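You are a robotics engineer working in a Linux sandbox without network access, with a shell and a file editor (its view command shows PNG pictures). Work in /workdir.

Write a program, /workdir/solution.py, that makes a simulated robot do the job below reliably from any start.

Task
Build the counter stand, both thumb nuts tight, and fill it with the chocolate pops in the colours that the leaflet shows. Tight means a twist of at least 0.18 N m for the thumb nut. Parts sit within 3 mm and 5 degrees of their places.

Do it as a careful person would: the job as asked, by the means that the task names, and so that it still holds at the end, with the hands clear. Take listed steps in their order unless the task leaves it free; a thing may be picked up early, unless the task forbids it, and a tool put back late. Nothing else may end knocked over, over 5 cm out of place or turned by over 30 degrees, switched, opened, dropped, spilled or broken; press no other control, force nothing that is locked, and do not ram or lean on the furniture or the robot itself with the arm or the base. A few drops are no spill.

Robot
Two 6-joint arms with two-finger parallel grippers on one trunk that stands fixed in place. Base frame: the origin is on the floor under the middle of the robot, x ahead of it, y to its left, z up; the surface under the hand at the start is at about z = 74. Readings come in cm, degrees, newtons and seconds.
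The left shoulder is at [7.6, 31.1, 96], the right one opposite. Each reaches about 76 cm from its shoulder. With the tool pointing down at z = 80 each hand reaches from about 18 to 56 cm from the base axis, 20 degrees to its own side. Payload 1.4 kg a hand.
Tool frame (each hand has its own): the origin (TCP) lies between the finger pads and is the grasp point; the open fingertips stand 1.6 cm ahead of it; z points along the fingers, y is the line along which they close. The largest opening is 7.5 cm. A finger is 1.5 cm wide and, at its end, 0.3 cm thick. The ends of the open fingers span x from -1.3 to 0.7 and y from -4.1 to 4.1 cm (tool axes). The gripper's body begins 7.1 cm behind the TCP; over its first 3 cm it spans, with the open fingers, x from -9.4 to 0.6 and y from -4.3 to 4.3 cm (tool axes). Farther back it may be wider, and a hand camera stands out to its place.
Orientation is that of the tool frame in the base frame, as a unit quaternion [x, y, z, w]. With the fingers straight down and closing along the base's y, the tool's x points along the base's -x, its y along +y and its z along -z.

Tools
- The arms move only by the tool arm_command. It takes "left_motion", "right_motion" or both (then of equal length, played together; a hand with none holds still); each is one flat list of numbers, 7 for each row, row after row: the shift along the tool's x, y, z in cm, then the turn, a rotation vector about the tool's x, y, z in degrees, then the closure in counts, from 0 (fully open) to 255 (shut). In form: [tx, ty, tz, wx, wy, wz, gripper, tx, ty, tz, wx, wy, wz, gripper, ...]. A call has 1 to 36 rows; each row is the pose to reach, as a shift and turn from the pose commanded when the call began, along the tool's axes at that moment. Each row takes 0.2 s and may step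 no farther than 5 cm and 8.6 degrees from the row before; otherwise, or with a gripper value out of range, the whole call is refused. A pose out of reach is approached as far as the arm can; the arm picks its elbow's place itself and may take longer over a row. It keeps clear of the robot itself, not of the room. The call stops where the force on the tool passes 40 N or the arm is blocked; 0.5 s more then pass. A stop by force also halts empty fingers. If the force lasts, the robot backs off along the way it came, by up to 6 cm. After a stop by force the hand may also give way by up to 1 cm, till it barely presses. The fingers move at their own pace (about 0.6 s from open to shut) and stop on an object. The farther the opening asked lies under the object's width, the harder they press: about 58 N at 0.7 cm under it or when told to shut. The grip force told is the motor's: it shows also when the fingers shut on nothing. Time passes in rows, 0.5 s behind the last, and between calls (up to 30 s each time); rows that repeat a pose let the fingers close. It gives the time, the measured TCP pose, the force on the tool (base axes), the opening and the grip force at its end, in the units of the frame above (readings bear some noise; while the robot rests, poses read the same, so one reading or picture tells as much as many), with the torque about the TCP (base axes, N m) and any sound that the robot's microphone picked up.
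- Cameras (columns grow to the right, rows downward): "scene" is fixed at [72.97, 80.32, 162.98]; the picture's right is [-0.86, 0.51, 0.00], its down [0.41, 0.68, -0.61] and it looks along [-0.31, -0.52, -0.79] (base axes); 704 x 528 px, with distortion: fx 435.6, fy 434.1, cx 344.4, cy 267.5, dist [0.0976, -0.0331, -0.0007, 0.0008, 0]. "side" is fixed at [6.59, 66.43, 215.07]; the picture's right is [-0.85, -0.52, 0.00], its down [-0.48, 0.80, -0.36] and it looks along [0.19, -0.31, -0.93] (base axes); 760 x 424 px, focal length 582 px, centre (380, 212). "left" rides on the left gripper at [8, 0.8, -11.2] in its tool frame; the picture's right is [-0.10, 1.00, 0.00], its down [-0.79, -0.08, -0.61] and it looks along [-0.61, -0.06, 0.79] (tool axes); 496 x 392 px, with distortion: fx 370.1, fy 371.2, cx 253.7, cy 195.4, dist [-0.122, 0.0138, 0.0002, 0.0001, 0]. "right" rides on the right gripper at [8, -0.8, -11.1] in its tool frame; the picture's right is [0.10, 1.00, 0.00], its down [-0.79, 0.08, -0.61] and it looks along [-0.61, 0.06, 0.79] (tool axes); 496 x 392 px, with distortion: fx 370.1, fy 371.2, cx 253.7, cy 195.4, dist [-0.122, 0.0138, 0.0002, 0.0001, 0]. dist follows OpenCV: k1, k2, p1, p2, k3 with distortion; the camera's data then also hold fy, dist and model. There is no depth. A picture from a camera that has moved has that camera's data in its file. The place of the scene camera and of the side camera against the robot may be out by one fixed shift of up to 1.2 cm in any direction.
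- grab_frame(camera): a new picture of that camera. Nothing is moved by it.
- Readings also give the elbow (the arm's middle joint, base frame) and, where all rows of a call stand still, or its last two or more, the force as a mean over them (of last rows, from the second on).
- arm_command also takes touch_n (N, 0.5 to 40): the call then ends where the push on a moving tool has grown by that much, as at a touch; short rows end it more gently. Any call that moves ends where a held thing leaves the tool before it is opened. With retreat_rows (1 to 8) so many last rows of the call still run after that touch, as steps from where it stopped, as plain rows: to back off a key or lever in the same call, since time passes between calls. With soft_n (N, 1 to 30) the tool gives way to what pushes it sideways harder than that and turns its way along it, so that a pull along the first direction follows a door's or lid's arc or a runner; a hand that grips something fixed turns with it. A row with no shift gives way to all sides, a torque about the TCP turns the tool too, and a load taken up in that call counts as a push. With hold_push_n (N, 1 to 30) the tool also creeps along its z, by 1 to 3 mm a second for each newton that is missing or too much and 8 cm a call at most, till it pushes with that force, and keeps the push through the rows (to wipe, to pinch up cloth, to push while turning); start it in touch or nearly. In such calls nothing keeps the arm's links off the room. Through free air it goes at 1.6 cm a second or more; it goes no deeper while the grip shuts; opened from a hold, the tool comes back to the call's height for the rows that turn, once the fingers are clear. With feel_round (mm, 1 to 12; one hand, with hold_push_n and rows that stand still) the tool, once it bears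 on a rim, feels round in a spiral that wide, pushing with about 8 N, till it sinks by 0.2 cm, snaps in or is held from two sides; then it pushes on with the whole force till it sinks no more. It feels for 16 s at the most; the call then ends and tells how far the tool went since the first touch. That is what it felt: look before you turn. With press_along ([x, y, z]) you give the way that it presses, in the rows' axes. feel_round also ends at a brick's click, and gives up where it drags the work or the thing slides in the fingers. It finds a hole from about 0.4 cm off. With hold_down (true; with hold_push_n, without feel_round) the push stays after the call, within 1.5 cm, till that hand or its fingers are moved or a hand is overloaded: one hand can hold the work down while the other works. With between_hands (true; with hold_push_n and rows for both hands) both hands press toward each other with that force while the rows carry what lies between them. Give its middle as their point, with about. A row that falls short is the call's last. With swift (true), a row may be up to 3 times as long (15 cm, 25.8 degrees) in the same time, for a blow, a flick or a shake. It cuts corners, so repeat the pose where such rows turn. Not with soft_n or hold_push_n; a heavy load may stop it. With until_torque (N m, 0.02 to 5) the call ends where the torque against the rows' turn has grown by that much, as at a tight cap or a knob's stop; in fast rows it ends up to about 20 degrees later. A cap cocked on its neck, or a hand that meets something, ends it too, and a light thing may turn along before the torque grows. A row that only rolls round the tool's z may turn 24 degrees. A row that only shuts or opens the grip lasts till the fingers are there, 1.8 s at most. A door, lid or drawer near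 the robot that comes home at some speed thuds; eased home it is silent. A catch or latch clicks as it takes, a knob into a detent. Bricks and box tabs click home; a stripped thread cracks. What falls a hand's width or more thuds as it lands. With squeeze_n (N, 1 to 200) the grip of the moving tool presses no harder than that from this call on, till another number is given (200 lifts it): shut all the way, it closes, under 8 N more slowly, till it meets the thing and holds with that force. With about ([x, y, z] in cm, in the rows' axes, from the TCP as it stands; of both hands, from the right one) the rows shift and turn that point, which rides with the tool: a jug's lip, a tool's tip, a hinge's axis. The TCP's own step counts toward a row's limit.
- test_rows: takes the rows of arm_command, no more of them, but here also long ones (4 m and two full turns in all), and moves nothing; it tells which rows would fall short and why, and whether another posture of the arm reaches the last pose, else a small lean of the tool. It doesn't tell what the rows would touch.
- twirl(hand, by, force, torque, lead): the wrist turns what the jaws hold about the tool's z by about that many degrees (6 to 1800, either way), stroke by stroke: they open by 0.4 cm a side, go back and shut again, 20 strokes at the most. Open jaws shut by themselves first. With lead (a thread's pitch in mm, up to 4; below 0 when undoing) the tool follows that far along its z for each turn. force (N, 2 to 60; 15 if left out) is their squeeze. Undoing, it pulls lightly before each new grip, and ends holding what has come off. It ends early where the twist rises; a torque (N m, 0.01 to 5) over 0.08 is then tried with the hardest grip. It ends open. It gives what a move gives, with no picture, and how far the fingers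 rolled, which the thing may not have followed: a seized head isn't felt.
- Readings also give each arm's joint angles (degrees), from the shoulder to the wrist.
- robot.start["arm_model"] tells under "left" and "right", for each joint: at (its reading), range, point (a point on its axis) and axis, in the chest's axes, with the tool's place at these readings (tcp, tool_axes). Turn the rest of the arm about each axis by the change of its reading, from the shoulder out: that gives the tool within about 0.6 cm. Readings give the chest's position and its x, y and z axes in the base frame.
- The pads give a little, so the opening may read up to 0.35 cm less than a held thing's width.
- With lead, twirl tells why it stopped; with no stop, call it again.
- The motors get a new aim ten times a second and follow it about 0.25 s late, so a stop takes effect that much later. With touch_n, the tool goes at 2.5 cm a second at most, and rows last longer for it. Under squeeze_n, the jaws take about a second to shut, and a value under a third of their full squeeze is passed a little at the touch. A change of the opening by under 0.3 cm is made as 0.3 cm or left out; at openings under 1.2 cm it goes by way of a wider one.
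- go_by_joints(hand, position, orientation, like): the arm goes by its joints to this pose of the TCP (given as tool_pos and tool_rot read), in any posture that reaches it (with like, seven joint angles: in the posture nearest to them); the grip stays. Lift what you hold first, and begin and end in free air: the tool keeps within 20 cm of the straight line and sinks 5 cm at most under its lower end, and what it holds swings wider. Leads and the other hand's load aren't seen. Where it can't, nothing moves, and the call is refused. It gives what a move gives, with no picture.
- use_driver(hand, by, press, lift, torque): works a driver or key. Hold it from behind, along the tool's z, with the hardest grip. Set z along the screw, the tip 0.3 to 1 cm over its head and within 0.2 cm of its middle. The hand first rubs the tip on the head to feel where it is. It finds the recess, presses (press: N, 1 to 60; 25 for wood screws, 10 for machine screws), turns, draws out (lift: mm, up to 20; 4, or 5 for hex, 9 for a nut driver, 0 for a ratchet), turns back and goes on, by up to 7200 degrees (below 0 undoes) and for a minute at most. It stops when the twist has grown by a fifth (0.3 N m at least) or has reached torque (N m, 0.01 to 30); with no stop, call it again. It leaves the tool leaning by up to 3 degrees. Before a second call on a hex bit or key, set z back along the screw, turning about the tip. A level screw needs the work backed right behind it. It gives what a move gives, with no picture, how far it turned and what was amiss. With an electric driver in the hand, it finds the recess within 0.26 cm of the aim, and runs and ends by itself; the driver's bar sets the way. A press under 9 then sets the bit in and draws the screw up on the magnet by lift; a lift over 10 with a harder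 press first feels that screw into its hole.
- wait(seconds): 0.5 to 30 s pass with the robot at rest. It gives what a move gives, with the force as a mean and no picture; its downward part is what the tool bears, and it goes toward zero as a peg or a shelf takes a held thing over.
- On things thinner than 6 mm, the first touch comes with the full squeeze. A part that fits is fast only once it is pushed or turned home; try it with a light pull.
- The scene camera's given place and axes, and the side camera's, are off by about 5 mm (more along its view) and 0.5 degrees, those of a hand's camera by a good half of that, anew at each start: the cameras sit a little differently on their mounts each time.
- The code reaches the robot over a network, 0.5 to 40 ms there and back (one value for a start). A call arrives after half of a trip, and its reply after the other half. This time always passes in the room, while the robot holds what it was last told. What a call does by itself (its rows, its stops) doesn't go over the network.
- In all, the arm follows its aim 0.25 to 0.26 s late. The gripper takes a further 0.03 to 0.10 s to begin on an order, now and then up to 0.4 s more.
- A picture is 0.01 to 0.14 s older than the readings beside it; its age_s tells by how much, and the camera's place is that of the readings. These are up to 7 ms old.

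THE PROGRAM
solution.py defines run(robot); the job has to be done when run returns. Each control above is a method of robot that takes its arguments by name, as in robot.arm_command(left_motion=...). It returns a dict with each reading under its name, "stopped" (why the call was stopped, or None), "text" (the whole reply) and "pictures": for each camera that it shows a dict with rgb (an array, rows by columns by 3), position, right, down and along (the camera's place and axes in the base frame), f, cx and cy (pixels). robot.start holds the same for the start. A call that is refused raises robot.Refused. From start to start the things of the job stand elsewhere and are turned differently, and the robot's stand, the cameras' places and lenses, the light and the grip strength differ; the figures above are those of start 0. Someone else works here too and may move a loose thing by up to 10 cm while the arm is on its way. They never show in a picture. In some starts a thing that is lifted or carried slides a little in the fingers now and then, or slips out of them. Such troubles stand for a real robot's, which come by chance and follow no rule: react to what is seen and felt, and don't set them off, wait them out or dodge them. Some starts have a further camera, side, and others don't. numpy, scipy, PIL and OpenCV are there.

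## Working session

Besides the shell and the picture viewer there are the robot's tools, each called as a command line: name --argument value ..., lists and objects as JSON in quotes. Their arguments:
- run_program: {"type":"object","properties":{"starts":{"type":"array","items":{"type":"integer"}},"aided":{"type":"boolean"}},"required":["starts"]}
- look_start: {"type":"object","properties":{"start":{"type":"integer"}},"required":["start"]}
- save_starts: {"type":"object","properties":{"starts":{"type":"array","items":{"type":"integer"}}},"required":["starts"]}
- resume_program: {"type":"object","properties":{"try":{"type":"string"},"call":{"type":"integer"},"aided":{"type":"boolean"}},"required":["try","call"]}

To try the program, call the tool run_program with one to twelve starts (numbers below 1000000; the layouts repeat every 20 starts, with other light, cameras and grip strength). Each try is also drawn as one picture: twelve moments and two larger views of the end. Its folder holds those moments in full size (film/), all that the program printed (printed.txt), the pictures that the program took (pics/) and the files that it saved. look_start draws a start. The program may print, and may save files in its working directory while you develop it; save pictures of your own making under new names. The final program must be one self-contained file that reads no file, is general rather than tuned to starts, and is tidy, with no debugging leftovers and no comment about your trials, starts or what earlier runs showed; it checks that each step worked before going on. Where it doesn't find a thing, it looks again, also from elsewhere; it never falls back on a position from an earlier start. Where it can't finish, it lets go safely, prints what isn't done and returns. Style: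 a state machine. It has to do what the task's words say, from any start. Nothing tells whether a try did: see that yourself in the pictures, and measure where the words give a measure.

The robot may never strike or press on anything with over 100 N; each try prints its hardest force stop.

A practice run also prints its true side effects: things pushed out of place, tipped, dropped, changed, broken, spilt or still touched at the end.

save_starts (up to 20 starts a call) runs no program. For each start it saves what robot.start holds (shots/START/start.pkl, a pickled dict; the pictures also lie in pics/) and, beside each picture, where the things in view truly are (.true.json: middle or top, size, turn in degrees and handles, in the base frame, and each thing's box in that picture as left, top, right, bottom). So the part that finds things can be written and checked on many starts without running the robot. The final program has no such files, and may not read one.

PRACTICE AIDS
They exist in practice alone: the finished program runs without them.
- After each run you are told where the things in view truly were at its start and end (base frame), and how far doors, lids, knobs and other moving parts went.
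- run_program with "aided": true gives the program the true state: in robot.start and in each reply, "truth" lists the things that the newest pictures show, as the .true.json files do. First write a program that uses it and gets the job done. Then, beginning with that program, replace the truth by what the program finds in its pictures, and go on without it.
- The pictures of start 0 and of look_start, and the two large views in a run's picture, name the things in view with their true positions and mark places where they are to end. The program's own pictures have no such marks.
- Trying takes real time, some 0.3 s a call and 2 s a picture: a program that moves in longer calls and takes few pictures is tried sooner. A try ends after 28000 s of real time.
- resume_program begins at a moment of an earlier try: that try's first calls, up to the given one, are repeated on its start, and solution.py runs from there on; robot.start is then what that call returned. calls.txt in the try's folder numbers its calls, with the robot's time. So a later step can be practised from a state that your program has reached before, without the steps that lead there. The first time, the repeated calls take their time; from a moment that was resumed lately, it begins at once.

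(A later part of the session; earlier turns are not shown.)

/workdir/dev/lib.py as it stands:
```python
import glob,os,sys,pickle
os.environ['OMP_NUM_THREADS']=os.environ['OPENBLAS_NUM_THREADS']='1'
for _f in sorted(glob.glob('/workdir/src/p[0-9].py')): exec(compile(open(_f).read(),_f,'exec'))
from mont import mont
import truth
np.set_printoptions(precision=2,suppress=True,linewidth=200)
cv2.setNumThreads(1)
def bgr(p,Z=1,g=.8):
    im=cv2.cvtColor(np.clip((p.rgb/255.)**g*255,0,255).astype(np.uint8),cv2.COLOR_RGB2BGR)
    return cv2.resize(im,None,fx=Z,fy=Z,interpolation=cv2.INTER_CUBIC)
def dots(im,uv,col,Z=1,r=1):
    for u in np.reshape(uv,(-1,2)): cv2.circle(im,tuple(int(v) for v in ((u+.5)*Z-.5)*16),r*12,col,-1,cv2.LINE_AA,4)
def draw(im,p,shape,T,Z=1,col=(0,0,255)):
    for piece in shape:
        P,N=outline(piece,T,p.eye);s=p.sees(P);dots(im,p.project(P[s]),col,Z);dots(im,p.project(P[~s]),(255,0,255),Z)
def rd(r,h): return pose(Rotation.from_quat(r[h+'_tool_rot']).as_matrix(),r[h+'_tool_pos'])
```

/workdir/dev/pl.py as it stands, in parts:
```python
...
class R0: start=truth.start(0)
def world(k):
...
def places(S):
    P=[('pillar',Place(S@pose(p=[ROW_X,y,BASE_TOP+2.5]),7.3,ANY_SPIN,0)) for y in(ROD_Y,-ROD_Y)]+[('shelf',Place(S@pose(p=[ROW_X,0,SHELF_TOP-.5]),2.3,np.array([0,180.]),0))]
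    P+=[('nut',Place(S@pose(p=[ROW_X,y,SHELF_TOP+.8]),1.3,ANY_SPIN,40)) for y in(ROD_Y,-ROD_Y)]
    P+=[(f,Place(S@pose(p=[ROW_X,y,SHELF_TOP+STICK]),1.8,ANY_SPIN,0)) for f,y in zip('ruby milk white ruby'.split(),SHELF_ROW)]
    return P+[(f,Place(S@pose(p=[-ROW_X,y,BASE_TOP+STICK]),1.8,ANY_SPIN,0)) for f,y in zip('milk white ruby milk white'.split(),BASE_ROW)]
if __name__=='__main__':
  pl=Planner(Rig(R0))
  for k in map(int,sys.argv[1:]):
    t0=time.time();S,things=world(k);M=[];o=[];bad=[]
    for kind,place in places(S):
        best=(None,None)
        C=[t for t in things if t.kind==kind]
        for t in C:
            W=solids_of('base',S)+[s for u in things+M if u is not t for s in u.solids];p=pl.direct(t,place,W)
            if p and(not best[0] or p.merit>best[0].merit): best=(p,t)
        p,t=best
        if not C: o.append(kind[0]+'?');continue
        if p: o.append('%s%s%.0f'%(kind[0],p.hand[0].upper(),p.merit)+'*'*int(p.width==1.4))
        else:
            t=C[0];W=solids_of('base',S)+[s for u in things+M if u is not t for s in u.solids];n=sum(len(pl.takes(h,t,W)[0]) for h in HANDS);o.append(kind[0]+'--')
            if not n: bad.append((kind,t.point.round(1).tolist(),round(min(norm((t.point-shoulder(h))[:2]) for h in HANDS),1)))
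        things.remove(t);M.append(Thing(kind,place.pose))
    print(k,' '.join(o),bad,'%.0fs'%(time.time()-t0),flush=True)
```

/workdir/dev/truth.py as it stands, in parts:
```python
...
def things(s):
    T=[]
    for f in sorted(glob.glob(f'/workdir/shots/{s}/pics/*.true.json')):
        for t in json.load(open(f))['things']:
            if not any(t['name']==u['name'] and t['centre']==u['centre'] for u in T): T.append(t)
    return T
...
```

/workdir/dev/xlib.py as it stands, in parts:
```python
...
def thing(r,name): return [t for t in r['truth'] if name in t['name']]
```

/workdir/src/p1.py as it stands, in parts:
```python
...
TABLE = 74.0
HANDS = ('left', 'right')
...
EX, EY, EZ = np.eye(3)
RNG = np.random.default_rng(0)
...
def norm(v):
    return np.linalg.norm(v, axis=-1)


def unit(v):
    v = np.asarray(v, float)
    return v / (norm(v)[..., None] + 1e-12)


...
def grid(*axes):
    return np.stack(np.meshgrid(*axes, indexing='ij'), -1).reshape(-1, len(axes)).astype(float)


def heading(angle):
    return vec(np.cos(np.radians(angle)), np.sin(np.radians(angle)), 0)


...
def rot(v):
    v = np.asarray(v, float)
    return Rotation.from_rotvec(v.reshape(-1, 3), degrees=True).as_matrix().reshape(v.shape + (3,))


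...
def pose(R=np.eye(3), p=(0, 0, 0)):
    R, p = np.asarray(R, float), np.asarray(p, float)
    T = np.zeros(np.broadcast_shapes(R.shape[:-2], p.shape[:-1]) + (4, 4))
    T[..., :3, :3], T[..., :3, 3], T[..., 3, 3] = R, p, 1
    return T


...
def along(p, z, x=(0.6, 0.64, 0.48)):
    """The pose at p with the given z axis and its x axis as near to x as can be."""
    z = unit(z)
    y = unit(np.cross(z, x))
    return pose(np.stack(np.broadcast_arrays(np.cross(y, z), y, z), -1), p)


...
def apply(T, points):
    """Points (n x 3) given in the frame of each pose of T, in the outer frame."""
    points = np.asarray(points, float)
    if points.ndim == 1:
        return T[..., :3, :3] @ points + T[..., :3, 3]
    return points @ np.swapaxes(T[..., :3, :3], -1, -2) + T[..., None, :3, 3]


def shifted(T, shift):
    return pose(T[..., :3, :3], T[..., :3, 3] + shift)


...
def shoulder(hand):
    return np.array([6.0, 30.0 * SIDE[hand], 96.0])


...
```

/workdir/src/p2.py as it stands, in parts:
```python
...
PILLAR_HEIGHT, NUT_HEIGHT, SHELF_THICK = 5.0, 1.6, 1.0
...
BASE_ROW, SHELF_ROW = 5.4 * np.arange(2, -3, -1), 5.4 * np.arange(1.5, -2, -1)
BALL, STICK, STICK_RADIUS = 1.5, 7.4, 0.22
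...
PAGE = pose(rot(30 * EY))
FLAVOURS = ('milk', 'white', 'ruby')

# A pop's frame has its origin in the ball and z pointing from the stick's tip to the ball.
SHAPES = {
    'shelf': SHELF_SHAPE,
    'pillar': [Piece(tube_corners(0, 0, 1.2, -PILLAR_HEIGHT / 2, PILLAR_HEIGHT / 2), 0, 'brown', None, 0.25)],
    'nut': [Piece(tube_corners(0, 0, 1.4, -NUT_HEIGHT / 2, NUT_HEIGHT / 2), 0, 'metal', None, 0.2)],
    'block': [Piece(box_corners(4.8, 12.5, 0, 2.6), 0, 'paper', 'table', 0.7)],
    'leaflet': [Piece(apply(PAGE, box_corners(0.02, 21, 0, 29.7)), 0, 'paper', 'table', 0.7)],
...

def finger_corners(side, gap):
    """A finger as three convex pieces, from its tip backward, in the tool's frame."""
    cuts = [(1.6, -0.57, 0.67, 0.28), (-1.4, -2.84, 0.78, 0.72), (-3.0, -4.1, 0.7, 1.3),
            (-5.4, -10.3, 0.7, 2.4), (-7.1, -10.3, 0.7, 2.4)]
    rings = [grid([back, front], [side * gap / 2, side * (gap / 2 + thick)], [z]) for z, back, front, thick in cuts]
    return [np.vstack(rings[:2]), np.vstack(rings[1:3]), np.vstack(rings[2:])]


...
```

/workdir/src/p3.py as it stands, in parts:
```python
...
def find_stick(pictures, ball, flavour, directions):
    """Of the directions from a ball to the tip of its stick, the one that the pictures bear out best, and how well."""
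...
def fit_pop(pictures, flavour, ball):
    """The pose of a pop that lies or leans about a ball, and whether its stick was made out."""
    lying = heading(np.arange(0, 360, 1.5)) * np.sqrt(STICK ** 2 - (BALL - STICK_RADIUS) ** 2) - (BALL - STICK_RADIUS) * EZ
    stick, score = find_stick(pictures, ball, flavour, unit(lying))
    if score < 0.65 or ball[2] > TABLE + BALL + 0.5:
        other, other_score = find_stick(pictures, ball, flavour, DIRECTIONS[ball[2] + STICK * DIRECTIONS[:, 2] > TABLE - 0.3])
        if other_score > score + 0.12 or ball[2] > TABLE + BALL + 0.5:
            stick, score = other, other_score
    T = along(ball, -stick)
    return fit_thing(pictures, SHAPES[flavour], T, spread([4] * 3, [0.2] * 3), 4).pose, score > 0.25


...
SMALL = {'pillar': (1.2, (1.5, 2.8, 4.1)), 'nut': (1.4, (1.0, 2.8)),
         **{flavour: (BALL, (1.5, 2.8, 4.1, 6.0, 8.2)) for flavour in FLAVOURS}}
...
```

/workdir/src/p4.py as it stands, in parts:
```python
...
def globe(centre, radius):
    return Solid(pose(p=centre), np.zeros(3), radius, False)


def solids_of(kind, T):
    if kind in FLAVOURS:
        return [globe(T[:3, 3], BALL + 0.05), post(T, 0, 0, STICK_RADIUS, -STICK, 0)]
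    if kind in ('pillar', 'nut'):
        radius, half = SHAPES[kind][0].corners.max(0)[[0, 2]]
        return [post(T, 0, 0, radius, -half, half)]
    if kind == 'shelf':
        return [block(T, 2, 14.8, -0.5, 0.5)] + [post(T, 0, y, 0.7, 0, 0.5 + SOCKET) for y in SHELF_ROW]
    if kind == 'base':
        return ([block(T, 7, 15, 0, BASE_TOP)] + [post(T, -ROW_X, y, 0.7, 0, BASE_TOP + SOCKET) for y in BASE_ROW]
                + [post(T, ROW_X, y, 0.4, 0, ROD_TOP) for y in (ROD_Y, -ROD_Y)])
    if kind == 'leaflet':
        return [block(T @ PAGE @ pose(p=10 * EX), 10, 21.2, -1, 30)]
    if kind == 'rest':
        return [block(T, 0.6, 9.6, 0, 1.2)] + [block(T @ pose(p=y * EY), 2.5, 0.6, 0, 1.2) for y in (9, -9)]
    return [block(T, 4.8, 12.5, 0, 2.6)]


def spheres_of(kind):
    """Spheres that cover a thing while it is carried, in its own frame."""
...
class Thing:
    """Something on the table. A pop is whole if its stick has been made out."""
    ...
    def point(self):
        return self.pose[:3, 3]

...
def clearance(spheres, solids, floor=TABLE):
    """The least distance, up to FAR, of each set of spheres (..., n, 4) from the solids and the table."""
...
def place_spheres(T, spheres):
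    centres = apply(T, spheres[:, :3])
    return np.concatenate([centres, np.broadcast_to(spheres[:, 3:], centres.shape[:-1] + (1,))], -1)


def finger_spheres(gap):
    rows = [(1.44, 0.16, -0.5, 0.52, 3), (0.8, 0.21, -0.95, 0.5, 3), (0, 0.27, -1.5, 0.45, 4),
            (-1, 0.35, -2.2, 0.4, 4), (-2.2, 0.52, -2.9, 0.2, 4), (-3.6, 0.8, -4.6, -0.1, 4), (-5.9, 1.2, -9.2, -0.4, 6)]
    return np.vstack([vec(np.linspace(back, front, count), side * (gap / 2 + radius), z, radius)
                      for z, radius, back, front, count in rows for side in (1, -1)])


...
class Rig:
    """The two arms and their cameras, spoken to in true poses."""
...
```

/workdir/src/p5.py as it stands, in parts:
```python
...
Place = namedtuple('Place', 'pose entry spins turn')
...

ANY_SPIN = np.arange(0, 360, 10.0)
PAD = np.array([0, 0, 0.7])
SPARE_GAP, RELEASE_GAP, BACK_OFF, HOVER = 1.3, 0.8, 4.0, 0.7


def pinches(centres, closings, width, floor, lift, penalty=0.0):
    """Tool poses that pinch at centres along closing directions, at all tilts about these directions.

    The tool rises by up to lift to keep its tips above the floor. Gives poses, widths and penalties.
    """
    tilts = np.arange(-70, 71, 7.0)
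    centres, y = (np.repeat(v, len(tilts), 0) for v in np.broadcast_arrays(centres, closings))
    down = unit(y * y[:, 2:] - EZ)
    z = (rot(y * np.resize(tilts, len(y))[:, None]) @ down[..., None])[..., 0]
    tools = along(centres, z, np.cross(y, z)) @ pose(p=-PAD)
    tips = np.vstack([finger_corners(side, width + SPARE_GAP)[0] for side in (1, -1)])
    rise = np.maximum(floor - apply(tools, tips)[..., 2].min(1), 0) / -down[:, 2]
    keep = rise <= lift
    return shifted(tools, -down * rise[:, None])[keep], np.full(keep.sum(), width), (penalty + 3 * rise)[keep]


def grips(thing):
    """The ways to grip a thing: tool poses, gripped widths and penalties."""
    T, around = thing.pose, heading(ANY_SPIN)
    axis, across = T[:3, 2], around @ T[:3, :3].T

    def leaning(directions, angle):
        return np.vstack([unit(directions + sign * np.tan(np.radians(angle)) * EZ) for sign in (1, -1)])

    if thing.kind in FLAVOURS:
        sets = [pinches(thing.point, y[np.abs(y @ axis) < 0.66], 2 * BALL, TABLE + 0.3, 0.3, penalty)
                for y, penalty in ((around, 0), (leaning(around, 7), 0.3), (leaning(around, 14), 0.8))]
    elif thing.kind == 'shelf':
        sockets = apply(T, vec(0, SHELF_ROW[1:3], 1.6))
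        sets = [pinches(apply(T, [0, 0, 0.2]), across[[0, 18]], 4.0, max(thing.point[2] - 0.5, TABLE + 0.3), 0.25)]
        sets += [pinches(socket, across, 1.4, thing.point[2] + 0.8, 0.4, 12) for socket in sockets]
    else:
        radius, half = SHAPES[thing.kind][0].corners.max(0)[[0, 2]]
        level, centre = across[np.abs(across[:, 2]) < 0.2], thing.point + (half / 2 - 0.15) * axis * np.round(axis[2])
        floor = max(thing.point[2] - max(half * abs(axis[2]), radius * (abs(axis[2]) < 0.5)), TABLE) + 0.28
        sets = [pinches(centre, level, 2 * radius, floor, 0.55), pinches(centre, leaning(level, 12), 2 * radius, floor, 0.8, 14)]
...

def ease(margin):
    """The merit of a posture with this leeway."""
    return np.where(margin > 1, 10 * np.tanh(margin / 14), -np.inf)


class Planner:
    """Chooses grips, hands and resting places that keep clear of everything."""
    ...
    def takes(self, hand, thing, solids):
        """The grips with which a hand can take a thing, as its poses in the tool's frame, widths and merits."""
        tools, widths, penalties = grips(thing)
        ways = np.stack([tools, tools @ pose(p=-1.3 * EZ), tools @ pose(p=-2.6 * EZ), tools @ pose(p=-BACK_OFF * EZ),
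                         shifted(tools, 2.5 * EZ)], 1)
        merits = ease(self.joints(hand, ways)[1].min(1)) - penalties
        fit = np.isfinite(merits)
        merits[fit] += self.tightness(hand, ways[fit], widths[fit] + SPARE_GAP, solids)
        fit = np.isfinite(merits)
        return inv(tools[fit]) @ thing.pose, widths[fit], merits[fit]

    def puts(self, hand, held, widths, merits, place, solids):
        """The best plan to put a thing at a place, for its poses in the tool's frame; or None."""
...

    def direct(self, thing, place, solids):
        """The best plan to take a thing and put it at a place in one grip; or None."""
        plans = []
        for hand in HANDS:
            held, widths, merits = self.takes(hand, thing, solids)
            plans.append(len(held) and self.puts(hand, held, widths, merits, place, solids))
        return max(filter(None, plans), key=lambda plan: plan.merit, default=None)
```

```bash
cd /workdir; python - <<'E'
s=open('src/p5.py').read()
a=s.index("ANY_SPIN = ");b=s.index("def ease(")
s=s[:a]+'''ANY_SPIN = np.arange(0, 360, 10.0)
TILTS = np.concatenate([np.arange(-42, 43, 7.0), np.outer([-1, 1], [47, 50, 52, 54, 56, 59, 65]).ravel()])
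SPARE_GAP, RELEASE_GAP, BACK_OFF, HOVER = 1.3, 0.8, 4.0, 0.7


def pinches(centres, closings, width, floor, lift, penalty=0.0, pad=(0, 0, 0.7)):
    """Tool poses that pinch at centres along closing directions, at all tilts about these directions.

    The tool rises by up to lift to keep its tips above the floor. Gives poses, widths and penalties.
    """
    centres, y = (np.repeat(v, len(TILTS), 0) for v in np.broadcast_arrays(centres, closings))
    down = unit(y * y[:, 2:] - EZ)
    z = (rot(y * np.resize(TILTS, len(y))[:, None]) @ down[..., None])[..., 0]
    tools = along(centres, z, np.cross(y, z)) @ pose(p=-np.array(pad))
    tips = np.vstack([finger_corners(side, width + SPARE_GAP)[0] for side in (1, -1)])
    rise = np.maximum(floor - apply(tools, tips)[..., 2].min(1), 0) / -down[:, 2]
    keep = rise <= lift
    return shifted(tools, -down * rise[:, None])[keep], np.full(keep.sum(), width), (penalty + 3 * rise)[keep]


def leaning(directions, angle):
    return np.vstack([unit(directions + sign * np.tan(np.radians(angle)) * EZ) for sign in (1, -1)])


def pop_grips(T):
    ball, axis, around = T[:3, 3], T[:3, 2], heading(ANY_SPIN)
    sets = [pinches(ball, y[np.abs(y @ axis) < 0.66], 2 * BALL, TABLE + 0.3, 0.3, penalty, (0, 0, pad))
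            for y, penalty, pad in ((around, 0, 0.7), (leaning(around, 8), 0.5, 0.7), (leaning(around, 15), 6, 1.1))]
    across = unit(np.cross(axis, EZ)) * [[1], [-1]] if abs(axis[2]) < 0.9 else around @ T[:3, :3].T
    for down in (2.8, 3.6, 4.6):
        tools, widths, penalties = pinches(ball - down * axis, across, 2 * STICK_RADIUS, TABLE + 0.25, 0.6, 5 + down)
        free = clearance(place_spheres(tools, finger_spheres(2 * STICK_RADIUS)), [globe(ball, BALL)], 0) > 0.3
        sets.append((tools[free], widths[free], penalties[free]))
    return sets


def shelf_grips(T):
    across = heading(ANY_SPIN) @ T[:3, :3].T
    return [pinches(apply(T, [0, 0, 0.2]), across[[0, 18]], 4.0, max(T[2, 3] - 0.5, TABLE + 0.3), 0.25)] + [
        pinches(apply(T, [0, y, 1.6]), across, 1.4, T[2, 3] + 0.8, 0.4, 12) for y in SHELF_ROW[1:3]]


def round_grips(T, radius, half):
    axis, across = T[:3, 2], heading(ANY_SPIN) @ T[:3, :3].T
    level, centre = across[np.abs(across[:, 2]) < 0.2], T[:3, 3] + (half / 2 - 0.15) * axis * np.round(axis[2])
    floor = max(T[2, 3] - (half if abs(axis[2]) > 0.5 else radius), TABLE) + 0.28
    return [pinches(centre, level, 2 * radius, floor, 0.55),
            pinches(centre, level, 2 * radius, floor, 0.3, 12, (-0.2, 0, 1.35)),
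            pinches(centre, leaning(level, 13), 2 * radius, floor, 0.7, 17, (-0.2, 0, 1.35))]


def grips(thing):
    """The ways to grip a thing: tool poses, gripped widths and penalties."""
    if thing.kind in ROUND:
        sets = round_grips(thing.pose, *ROUND[thing.kind])
    else:
        sets = (shelf_grips if thing.kind == 'shelf' else pop_grips)(thing.pose)
    return [np.concatenate(column) for column in zip(*sets)]


'''+s[b:]
s=s.replace("widths[fit] + SPARE_GAP, solids)","widths[fit] + SPARE_GAP, solids + thing.solids)")
s+='''
    def can_take(self, thing, solids):
        return any(len(self.takes(hand, thing, solids)[0]) for hand in HANDS)

    def resting_places(self, kind, spots, solids):
        """Random places at which a small thing could be set down with room all round it."""
        for spot in RNG.permutation(spots):
            if kind in FLAVOURS:
                T = along(spot + BALL * EZ, -lying(RNG.uniform(-75, 75)))
            else:
                T = pose(p=spot + ROUND[kind][1] * EZ)
            spheres = place_spheres(T, spheres_of(kind))
            if clearance(spheres, solids, 0) > 2.4 and norm((spots - spheres[-1, :3])[:, :2]).min() < 1.5:
                yield Place(T, 0.5, ANY_SPIN, 0)

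    def relay(self, holds, kind, place, spots, solids, later):
        """The best plan to set a thing down where it can be taken to its place, with the solids that stand later.

        The holds are, by hand, the thing's poses in the tool's frame with widths and merits.
        """
        plans = []
        for tried, rest in enumerate(self.resting_places(kind, spots, solids)):
            if tried > 150 or tried > 25 and sum(plan.merit > 0 for plan in plans) > 5:
                break
            firsts = [self.puts(hand, *(column[np.argsort(-hold[2])[:120]] for column in hold), rest, solids)
                      for hand, hold in holds.items() if len(hold[0])]
            first = max(filter(None, firsts), key=lambda plan: plan.merit, default=None)
            if first:
                second = self.direct(Thing(kind, rest.pose), place, solids, later)
                plans.append(first._replace(merit=0.3 * first.merit + (second.merit if second else -60)))
        return max(plans, key=lambda plan: plan.merit, default=None)
'''
s=s.replace('''    def direct(self, thing, place, solids):''','''    def direct(self, thing, place, solids, later=()):''').replace("held, widths, merits = self.takes(hand, thing, solids)\n","held, widths, merits = self.takes(hand, thing, solids + list(later))\n")
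open('src/p5.py','w').write(s)
s=open('src/p2.py').read()
s=s.replace("FLAVOURS = ('milk', 'white', 'ruby')\n","FLAVOURS = ('milk', 'white', 'ruby')\nROUND = {'pillar': (1.2, PILLAR_HEIGHT / 2), 'nut': (1.4, NUT_HEIGHT / 2)}\n")
s=s.replace("def finger_corners(",'''def lying(angle):
    """The direction from the ball to the tip of a pop that lies on the table with this heading."""
    drop = (BALL - STICK_RADIUS) / STICK
    return heading(angle) * np.sqrt(1 - drop ** 2) - drop * EZ


def finger_corners(''')
open('src/p2.py','w').write(s)
s=open('src/p3.py').read()
s=s.replace('''    lying = heading(np.arange(0, 360, 1.5)) * np.sqrt(STICK ** 2 - (BALL - STICK_RADIUS) ** 2) - (BALL - STICK_RADIUS) * EZ
    stick, score = find_stick(pictures, ball, flavour, unit(lying))''','''    stick, score = find_stick(pictures, ball, flavour, lying(np.arange(0, 360, 1.5)))''')
s=s.replace("radius, half = SHAPES[kind][0].corners.max(0)[[0, 2]]","radius, half = ROUND[kind]")
open('src/p3.py','w').write(s)
s=open('src/p4.py').read()
s=s.replace("""    if kind in ('pillar', 'nut'):
        radius, half = SHAPES[kind][0].corners.max(0)[[0, 2]]""","""    if kind in ROUND:
        radius, half = ROUND[kind]""")
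open('src/p4.py','w').write(s)
s=open('dev/pl.py').read()
a=s.index("if __name__")
s=s[:a]+'''if __name__=='__main__':
  pl=Planner(Rig(R0))
  for k in map(int,sys.argv[1:]):
    t0=time.time();S,things=world(k);M=[];o=[];PL=places(S);final=[s for kd,p in PL for s in solids_of(kd,p.pose)]
    spots=grid(np.arange(-16,18,1.5),np.arange(-55,55,1.5),[TABLE])+S[:3,3]*[1,1,0]
    def W(t): return solids_of('base',S)+[s for u in things+M if u is not t for s in u.solids]
    def relay(t,place):
        p=pl.relay({h:pl.takes(h,t,W(t)) for h in HANDS},t.kind,place,spots,W(t),final)
        if p: t.pose=p.target;o.append('(%s%s%.0f%s)'%(t.kind[0],p.hand[0].upper(),p.merit,'|'*int(p.width<1)))
        return p
    for kind,place in PL:
        for t in things:
            if t.kind in SMALL and not pl.can_take(t,W(t)+final) and pl.can_take(t,W(t)): o.append('!');relay(t,[p for kd,p in PL if kd==t.kind][-1])
        C=[t for t in things if t.kind==kind]
        if not C: o.append(kind[0]+'?');continue
        for n in range(3):
            p,t=max([(pl.direct(t,place,W(t)),t) for t in C],key=lambda x:x[0].merit if x[0] else -99)
            if p or not any(relay(t,place) for t in C): break
        if p: o.append('%s%s%.0f'%(kind[0],p.hand[0].upper(),p.merit)+'*'*int(p.width==1.4)+'|'*int(p.width<1))
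        else: t=C[0];o.append(kind[0]+'--'+str((t.point.round(1).tolist(),float(round(min(norm((t.point-shoulder(h))[:2]) for h in HANDS),1)))))
        things.remove(t);M.append(Thing(kind,place.pose))
    print(k,' '.join(o),'%.0fs'%(time.time()-t0),flush=True)
'''
open('dev/pl.py','w').write(s)
E
cd dev; (python pl.py 0 1 2 3 4 5 6 7 8 9 > /tmp/o1 2>&1 & python pl.py 10 11 12 13 14 15 16 17 18 19 > /tmp/o2 2>&1; wait); cat /tmp/o1 /tmp/o2
```

```text
0 pL41 pL41 sL39 nL32 nL32 rR40 mL39 wL38 rR39 mL38 wL37 r--([45.1, -24.3, 75.4], 39.6) mL38 wL31 41s
1 pL41 pR41 sL34 nL32 nL32 rR39 mL39 wL38 rR39 mL38 wR22 rR30 mL38 (wL50) wL40 35s
2 ! (mL50) pL41 pR41 sL34 nL21 nL11 rL38 mL40 wL40 rL36 mL38 wR39 (rR46|) rR40 mL38 wL38 46s
3 pL41 pL41 sL40 nL32 nL32 rL38 mL38 wR39 rL37 mL37 wL30 rL38 (mL49) mL39 (wL49) wL39 55s
4 pL41 pR41 sL36 nL32 nR32 rR39 mL41 wL39 rR37 mL37 wR38 rL37 mL38 wL36 41s
5 pL41 pL41 sL39 nL32 nL28 rL38 mL38 wL22 rR38 mL38 (wR46|) wL39 rL36 mL37 (wL49) wL38 42s
6 pL41 pL41 sL38 nL32 nL32 rL37 mL37 wL38 rL36 mL33 wL38 r--([35.7, -0.5, 75.4], 41.9) m--([72.9, 51.4, 75.4], 70.2) wR37 40s
7 pL41 pL41 sL33 nL32 nR32 rR39 mL39 wR39 rR38 mL38 wL37 rR37 mL37 (wL50) wL40 42s
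8 pL41 pL36 sL33 (nR42) nL32 n--([74.4, 54.2, 74.8], 72.6) rR39 mL38 wL39 rL39 mL20 wL26 rR38 (mL50) mR40 (wL51) wR40 74s
9 ! (rL46|) pL41 pR41 sR25* nL32 nL32 rL40 mL39 wL41 rR39 mL38 wL38 rR39 m--([73.1, 51.9, 75.4], 70.6) wR34 39s
10 ! (rL50) pL41 pR41 sR25* nL32 nR32 rR40 mL40 wR40 rR39 mL37 wL38 rR39 mL36 wL29 39s
11 pR41 pL41 sL40 nR32 nL8 rR39 mL38 wL37 rL38 mL38 wL25 (rL50) rL39 m--([67.4, 59.4, 75.4], 68.1) (wL49) wL38 50s
12 pL41 pL41 sL37 nL32 nL32 rL35 mL38 wL39 rR39 mL35 wR38 rR38 (mL48) mR41 (wL50) wR40 41s
13 pL41 pL41 sL39 nL32 nR32 rL37 mL36 wL25| rR40 mL35 (wR47|) wR40 (rL51) rR40 mL28 (wL49) wR38 75s
14 ! (pL54) pL41 pR41 sL38 nL32 nL32 rL24| mL38 wR39 rR39 mL37 wL38 rR31 m--([78.5, 46.9, 75.4], 74.4) wL27 36s
15 pL41 pL41 sL36 nL32 nR32 rR39 mL40 wL40 rR38 mL38 wR39 (rR50) rR40 mL38 wR38 48s
16 pL41 pL41 sL39 nL32 nR32 rL38 mL38 wL38 rR39 mL35 wL37 rR24 mL15 w--([64.6, 18.9, 75.4], 59.7) 40s
17 pL41 pR41 sL36 nL32 nL32 rR39 mL38 wR41 rR35 mL37 wL38 rR20 m--([75.9, 34.9, 75.4], 70.0) (wL50) wL40 42s
18 pL41 pL41 sL39 nL32 nR32 rR39 mL39 wR37 rR39 mL38 wL36 rR37 mL31 wL25 33s
19 pL41 pL41 sL36 nL32 nL32 rR39 mL38 wL39 rL39 mL38 wL38 rL38 mL29 wR27| 37s
```

```bash
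cd /workdir; ls; wc -l src/* dev/*; cat dev/build.sh; cat src/p1.py
```

```text
__pycache__
dev
pics
runs
shots
solution.py
src
start0
v
   273 src/p1.py
   335 src/p2.py
   237 src/p3.py
   335 src/p4.py
   161 src/p5.py
   130 src/p6.py
     4 dev/build.sh
  4001 dev/cal.pkl
    27 dev/cam0.py
     7 dev/col.py
    38 dev/dbg.py
    18 dev/err1.py
    42 dev/err2.py
    15 dev/fake.py
    66 dev/fit0.py
    26 dev/geo1.py
    42 dev/geo2.py
    21 dev/grip1.py
    19 dev/grip2.py
    45 dev/kin.py
    16 dev/lib.py
     7 dev/m1.py
     6 dev/m10.py
    10 dev/m2.py
    30 dev/m3.py
     8 dev/m4.py
    13 dev/m5.py
    10 dev/m6.py
    18 dev/m7.py
    10 dev/m8.py
    20 dev/m9.py
    10 dev/mont.py
    42 dev/pl.py
    20 dev/plat.py
    21 dev/replay.py
  1129 dev/solution_.py
    21 dev/sv.py
    17 dev/t1.py
    20 dev/t2.py
    24 dev/t3.py
    16 dev/t4.py
     9 dev/t5.py
    10 dev/t6.py
     8 dev/truth.py
    15 dev/x1.py
    20 dev/x2.py
    27 dev/x3.py
    24 dev/x4.py
    20 dev/x5.py
    20 dev/x6.py
    16 dev/x7.py
    51 dev/xlib.py
    11 dev/zoom.py
  7541 total
#!/bin/bash
cd /workdir; cat src/p[0-9].py > solution.py
for f in "$@"; do cat dev/$f.py >> solution.py; done
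python -m py_compile solution.py && wc -l solution.py
"""Builds the chocolate pop stand and fills it as its leaflet shows.

Lengths are in cm and angles in degrees. A pose is a 4 x 4 matrix in the robot's base frame; a
twist is a rotation vector followed by a shift. The job itself is the state machine in class Job.
"""
from collections import namedtuple
from functools import cached_property, lru_cache

import cv2
import numpy as np
from scipy import ndimage
from scipy.spatial.transform import Rotation

TABLE = 74.0
HANDS = ('left', 'right')
OTHER = {'left': 'right', 'right': 'left'}
EX, EY, EZ = np.eye(3)
RNG = np.random.default_rng(0)


class Setback(Exception):
    """A step did not work out; the state machine looks again and tries anew."""


# ------------------------------------------------------------------------------------ geometry

def norm(v):
    return np.linalg.norm(v, axis=-1)


def unit(v):
    v = np.asarray(v, float)
    return v / (norm(v)[..., None] + 1e-12)


def vec(*columns):
    return np.stack(np.broadcast_arrays(*columns), -1).astype(float)


def grid(*axes):
    return np.stack(np.meshgrid(*axes, indexing='ij'), -1).reshape(-1, len(axes)).astype(float)


def heading(angle):
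    return vec(np.cos(np.radians(angle)), np.sin(np.radians(angle)), 0)


def bearing(v):
    return np.degrees(np.arctan2(v[..., 1], v[..., 0]))


def angle_between(a, b):
    return np.degrees(np.arccos(np.clip((unit(a) * unit(b)).sum(-1), -1, 1)))


def rot(v):
    v = np.asarray(v, float)
    return Rotation.from_rotvec(v.reshape(-1, 3), degrees=True).as_matrix().reshape(v.shape + (3,))


def rotvec(R):
    return Rotation.from_matrix(R.reshape(-1, 3, 3)).as_rotvec(degrees=True).reshape(R.shape[:-1])


def pose(R=np.eye(3), p=(0, 0, 0)):
    R, p = np.asarray(R, float), np.asarray(p, float)
    T = np.zeros(np.broadcast_shapes(R.shape[:-2], p.shape[:-1]) + (4, 4))
    T[..., :3, :3], T[..., :3, 3], T[..., 3, 3] = R, p, 1
    return T


def flat(x, y, yaw=0.0, z=TABLE):
    return pose(rot(vec(0, 0, yaw)), vec(x, y, z))


def along(p, z, x=(0.6, 0.64, 0.48)):
    """The pose at p with the given z axis and its x axis as near to x as can be."""
    z = unit(z)
    y = unit(np.cross(z, x))
    return pose(np.stack(np.broadcast_arrays(np.cross(y, z), y, z), -1), p)


def inv(T):
    R = np.swapaxes(T[..., :3, :3], -1, -2)
    return pose(R, -(R @ T[..., :3, 3:])[..., 0])


def apply(T, points):
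    """Points (n x 3) given in the frame of each pose of T, in the outer frame."""
    points = np.asarray(points, float)
    if points.ndim == 1:
        return T[..., :3, :3] @ points + T[..., :3, 3]
    return points @ np.swapaxes(T[..., :3, :3], -1, -2) + T[..., None, :3, 3]


def shifted(T, shift):
    return pose(T[..., :3, :3], T[..., :3, 3] + shift)


def twisted(T, twist):
    return pose(rot(twist[..., :3]) @ T[..., :3, :3], T[..., :3, 3] + twist[..., 3:])


def twist_to(A, B):
    """The twist, in base axes, that takes pose A to pose B."""
    turn = rotvec(B[..., :3, :3] @ np.swapaxes(A[..., :3, :3], -1, -2))
    return np.concatenate([turn, B[..., :3, 3] - A[..., :3, 3]], -1)


def turned(T, turn, pivot):
    """T turned by a rotation vector about a point."""
    R = rot(turn)
    return pose(R @ T[..., :3, :3], (R @ (T[..., :3, 3] - pivot)[..., None])[..., 0] + pivot)


def spread(*sigmas):
    return np.diag(np.square(np.hstack(sigmas)))


# ---------------------------------------------------------------------------------- kinematics

SIDE = {'left': 1, 'right': -1}
JOINT_AXES = np.array([EZ, EY, EY, EY, EZ, EX])
LINKS = np.array([[0, 0, 0], [2, 0, 0], [0, 0, 26.4], [24.5, 0, 6], [7.4, 0, 0], [0, 0, 0]])
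FLANGE_TO_TOOL = pose([[0, 0, 1], [0, 1, 0], [-1, 0, 0]], [16.63, 0, -4.4])
JOINT_LOW = np.array([-110, -88, -76, -88, -88, -118.0])
JOINT_HIGH = np.array([110, 118, 85, 88, 88, 118.0])


def shoulder(hand):
    return np.array([6.0, 30.0 * SIDE[hand], 96.0])


def camera_mount(hand):
    side = SIDE[hand]
    return along([8.04, 0.8 * side, -11.15], [-0.609, -0.06 * side, 0.791], [-0.0985 * side, 0.995, 0])


def joint_frames(hand, q):
    frames = [pose(p=shoulder(hand))]
    for i in range(6):
        frames.append(frames[-1] @ pose(rot(q[..., i, None] * JOINT_AXES[i]), LINKS[i]))
    return frames[1:]


def forward(hand, q):
    return joint_frames(hand, q)[-1] @ FLANGE_TO_TOOL


def inverse(hand, T):
    """Joint angles for tool poses, elbow up, and by how much the arm could stretch farther."""
    x, y, z = (T[..., :3, i] for i in range(3))
    wrist = T[..., :3, 3] - 4.4 * x - 16.63 * z - shoulder(hand)
    swing = bearing(wrist)
    out, side = heading(swing), heading(swing + 90)
    pitch = np.arctan2(-z[..., 2], (z * out).sum(-1))
    normal = out * np.sin(pitch)[..., None] + EZ * np.cos(pitch)[..., None]
    roll = np.arctan2((y * normal).sum(-1), -(x * normal).sum(-1))
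    yaw = np.arcsin(np.clip((z * side).sum(-1), -1, 1))
    r = norm(wrist[..., :2]) - 2 - 7.4 * np.cos(pitch)
    h = wrist[..., 2] + 7.4 * np.sin(pitch)
    upper, fore = 26.4, np.hypot(24.5, 6)
    bend = np.arccos(np.clip((r * r + h * h - upper ** 2 - fore ** 2) / (2 * upper * fore), -1, 1))
    lift = np.arctan2(r, h) - np.arctan2(fore * np.sin(bend), upper + fore * np.cos(bend))
    elbow = bend - np.arctan2(24.5, 6)
    nod = (pitch - lift - elbow + np.pi) % (2 * np.pi) - np.pi
    q = np.degrees(vec(np.radians(swing), lift, elbow, nod, yaw, roll))
    return q, upper + fore - np.hypot(r, h)


def leeway(q, stretch):
    """How far a posture is from its limits, in degrees; 1 cm of stretch counts as 10."""
    joints = np.minimum(q - JOINT_LOW, JOINT_HIGH - q)[..., [0, 1, 3, 4, 5]].min(-1)
    return np.minimum(np.minimum(joints, JOINT_HIGH[2] - q[..., 2]), 10 * stretch)


class Calibration:
    """Where the hands and their cameras truly are, learnt from their views of the stand's base.

    The 25 numbers of an arm: joint zeroes, sag of four joints per cm of lever, twist of the arm's
    mount, shift of the tool, twist of the camera on the tool.
    """
    MEAN = np.hstack([np.zeros(6), [0.008, 0.002, 0.04, 0.017], np.zeros(15)])
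    SIGMA = np.hstack([[0.2] * 3, [2.5] * 3, [0.008, 0.006, 0.015, 0.015], [0.47] * 3, [0.63] * 3,
                       [0.08] * 3, [0.22] * 3, [0.26] * 3])
    SCATTER = spread([0.08] * 3, [0.05] * 3)
    Sight = namedtuple('Sight', 'hand q camera weight place')

    def __init__(self):
        self.errors = {hand: self.MEAN.copy() for hand in HANDS}
        self.doubt = {hand: spread(self.SIGMA) for hand in HANDS}
        self.finger_sights = {hand: [] for hand in HANDS}
        self.sights, self.places = [], []

    @property
    def stand(self):
        return flat(*self.places[-1])

    @staticmethod
    def joint_error(hand, q, e):
        frames = joint_frames(hand, q)
        weight = apply(frames[5], [6, 0, 0])
        levers = vec(0, *[np.cross(weight - frames[j][..., :3, 3], frames[j][..., :3, :3] @ JOINT_AXES[j])[..., 2]
                          for j in range(1, 5)], 0)
        return e[..., :6] + levers * vec(0, *np.moveaxis(e[..., 6:10], -1, 0), 0)

    @staticmethod
    def mount(hand, e):
        return twisted(pose(p=shoulder(hand)), e[..., 10:16]) @ pose(p=-shoulder(hand))

    def tool(self, hand, q, e=None):
        e = self.errors[hand] if e is None else e
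        return self.mount(hand, e) @ forward(hand, q + self.joint_error(hand, q, e)) @ pose(p=e[..., 16:19])

    def lens(self, hand, e=None):
        """The camera's pose in the tool's frame."""
        return twisted(camera_mount(hand), (self.errors[hand] if e is None else e)[..., 19:25])

    def camera(self, hand, q, e=None):
        return self.tool(hand, q, e) @ self.lens(hand, e)

    def joints(self, hand, T):
        """The joint readings at which the tool truly has the poses T, and their leeway."""
        e = self.errors[hand]
        q, stretch = inverse(hand, inv(self.mount(hand, e)) @ T @ pose(p=-e[16:19]))
        q = q - self.joint_error(hand, q - e[:6], e)
        return q, leeway(q, stretch)

    def camera_doubt(self, hand, q):
        """Covariance of the twist by which the camera may be off against the stand."""
        e = self.errors[hand]
        J = twist_to(self.camera(hand, q), self.camera(hand, q, e + 1e-3 * np.eye(25))).T / 1e-3
        return J @ self.doubt[hand] @ J.T + self.SCATTER

    def add_sight(self, hand, q, camera, weight):
        """Takes in a measured camera pose with its information matrix."""
        weight = weight @ np.linalg.inv(np.eye(6) + self.SCATTER @ weight)
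        self.sights.append(self.Sight(hand, q, inv(self.stand) @ camera, weight, len(self.places) - 1))
        self.solve()

    def solve(self):
        size = 50 + 3 * len(self.places)
        for _ in range(3):
            H, g = np.eye(size) / 20.0 ** 2, np.zeros(size)
            for k, hand in enumerate(HANDS):
                own, e = np.arange(25) + 25 * k, self.errors[hand]
                H[own, own] += 1 / self.SIGMA ** 2
                g[own] += (self.MEAN - e) / self.SIGMA ** 2
                for twist, weight in self.finger_sights[hand]:
                    H[np.ix_(own[19:], own[19:])] += weight
                    g[own[19:]] += weight @ (twist - e[19:])
                sights = [s for s in self.sights if s.hand == hand]
                if not sights:
                    continue
                q, relative = np.array([s.q for s in sights]), np.array([s.camera for s in sights])
                places = np.array([self.places[s.place] for s in sights])
                model, seen = self.camera(hand, q), flat(*places.T) @ relative
                by_error = twist_to(model[:, None], self.camera(hand, q[:, None], e + 1e-3 * np.eye(25)))
                nudged = flat(*np.moveaxis(places[:, None] + 1e-3 * np.eye(3), -1, 0)) @ relative[:, None]
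                slopes = np.concatenate([by_error, twist_to(nudged, seen[:, None])], 1) / 1e-3
                for s, J, miss in zip(sights, slopes, twist_to(model, seen)):
                    W = s.weight / (1 + (miss @ s.weight @ miss / 25 if len(sights) > 4 else 0))
                    at = np.hstack([own, 50 + 3 * s.place + np.arange(3)])
                    H[np.ix_(at, at)] += J @ W @ J.T
                    g[at] += J @ W @ miss
            step = np.linalg.solve(H, g)
            self.places = list(np.array(self.places) + step[50:].reshape(-1, 3))
            for k, hand in enumerate(HANDS):
                self.errors[hand] = self.errors[hand] + step[25 * k:25 * k + 25]
        for k, hand in enumerate(HANDS):
            own = slice(25 * k, 25 * k + 25)
            self.doubt[hand] = np.linalg.inv(H[own, own])
```

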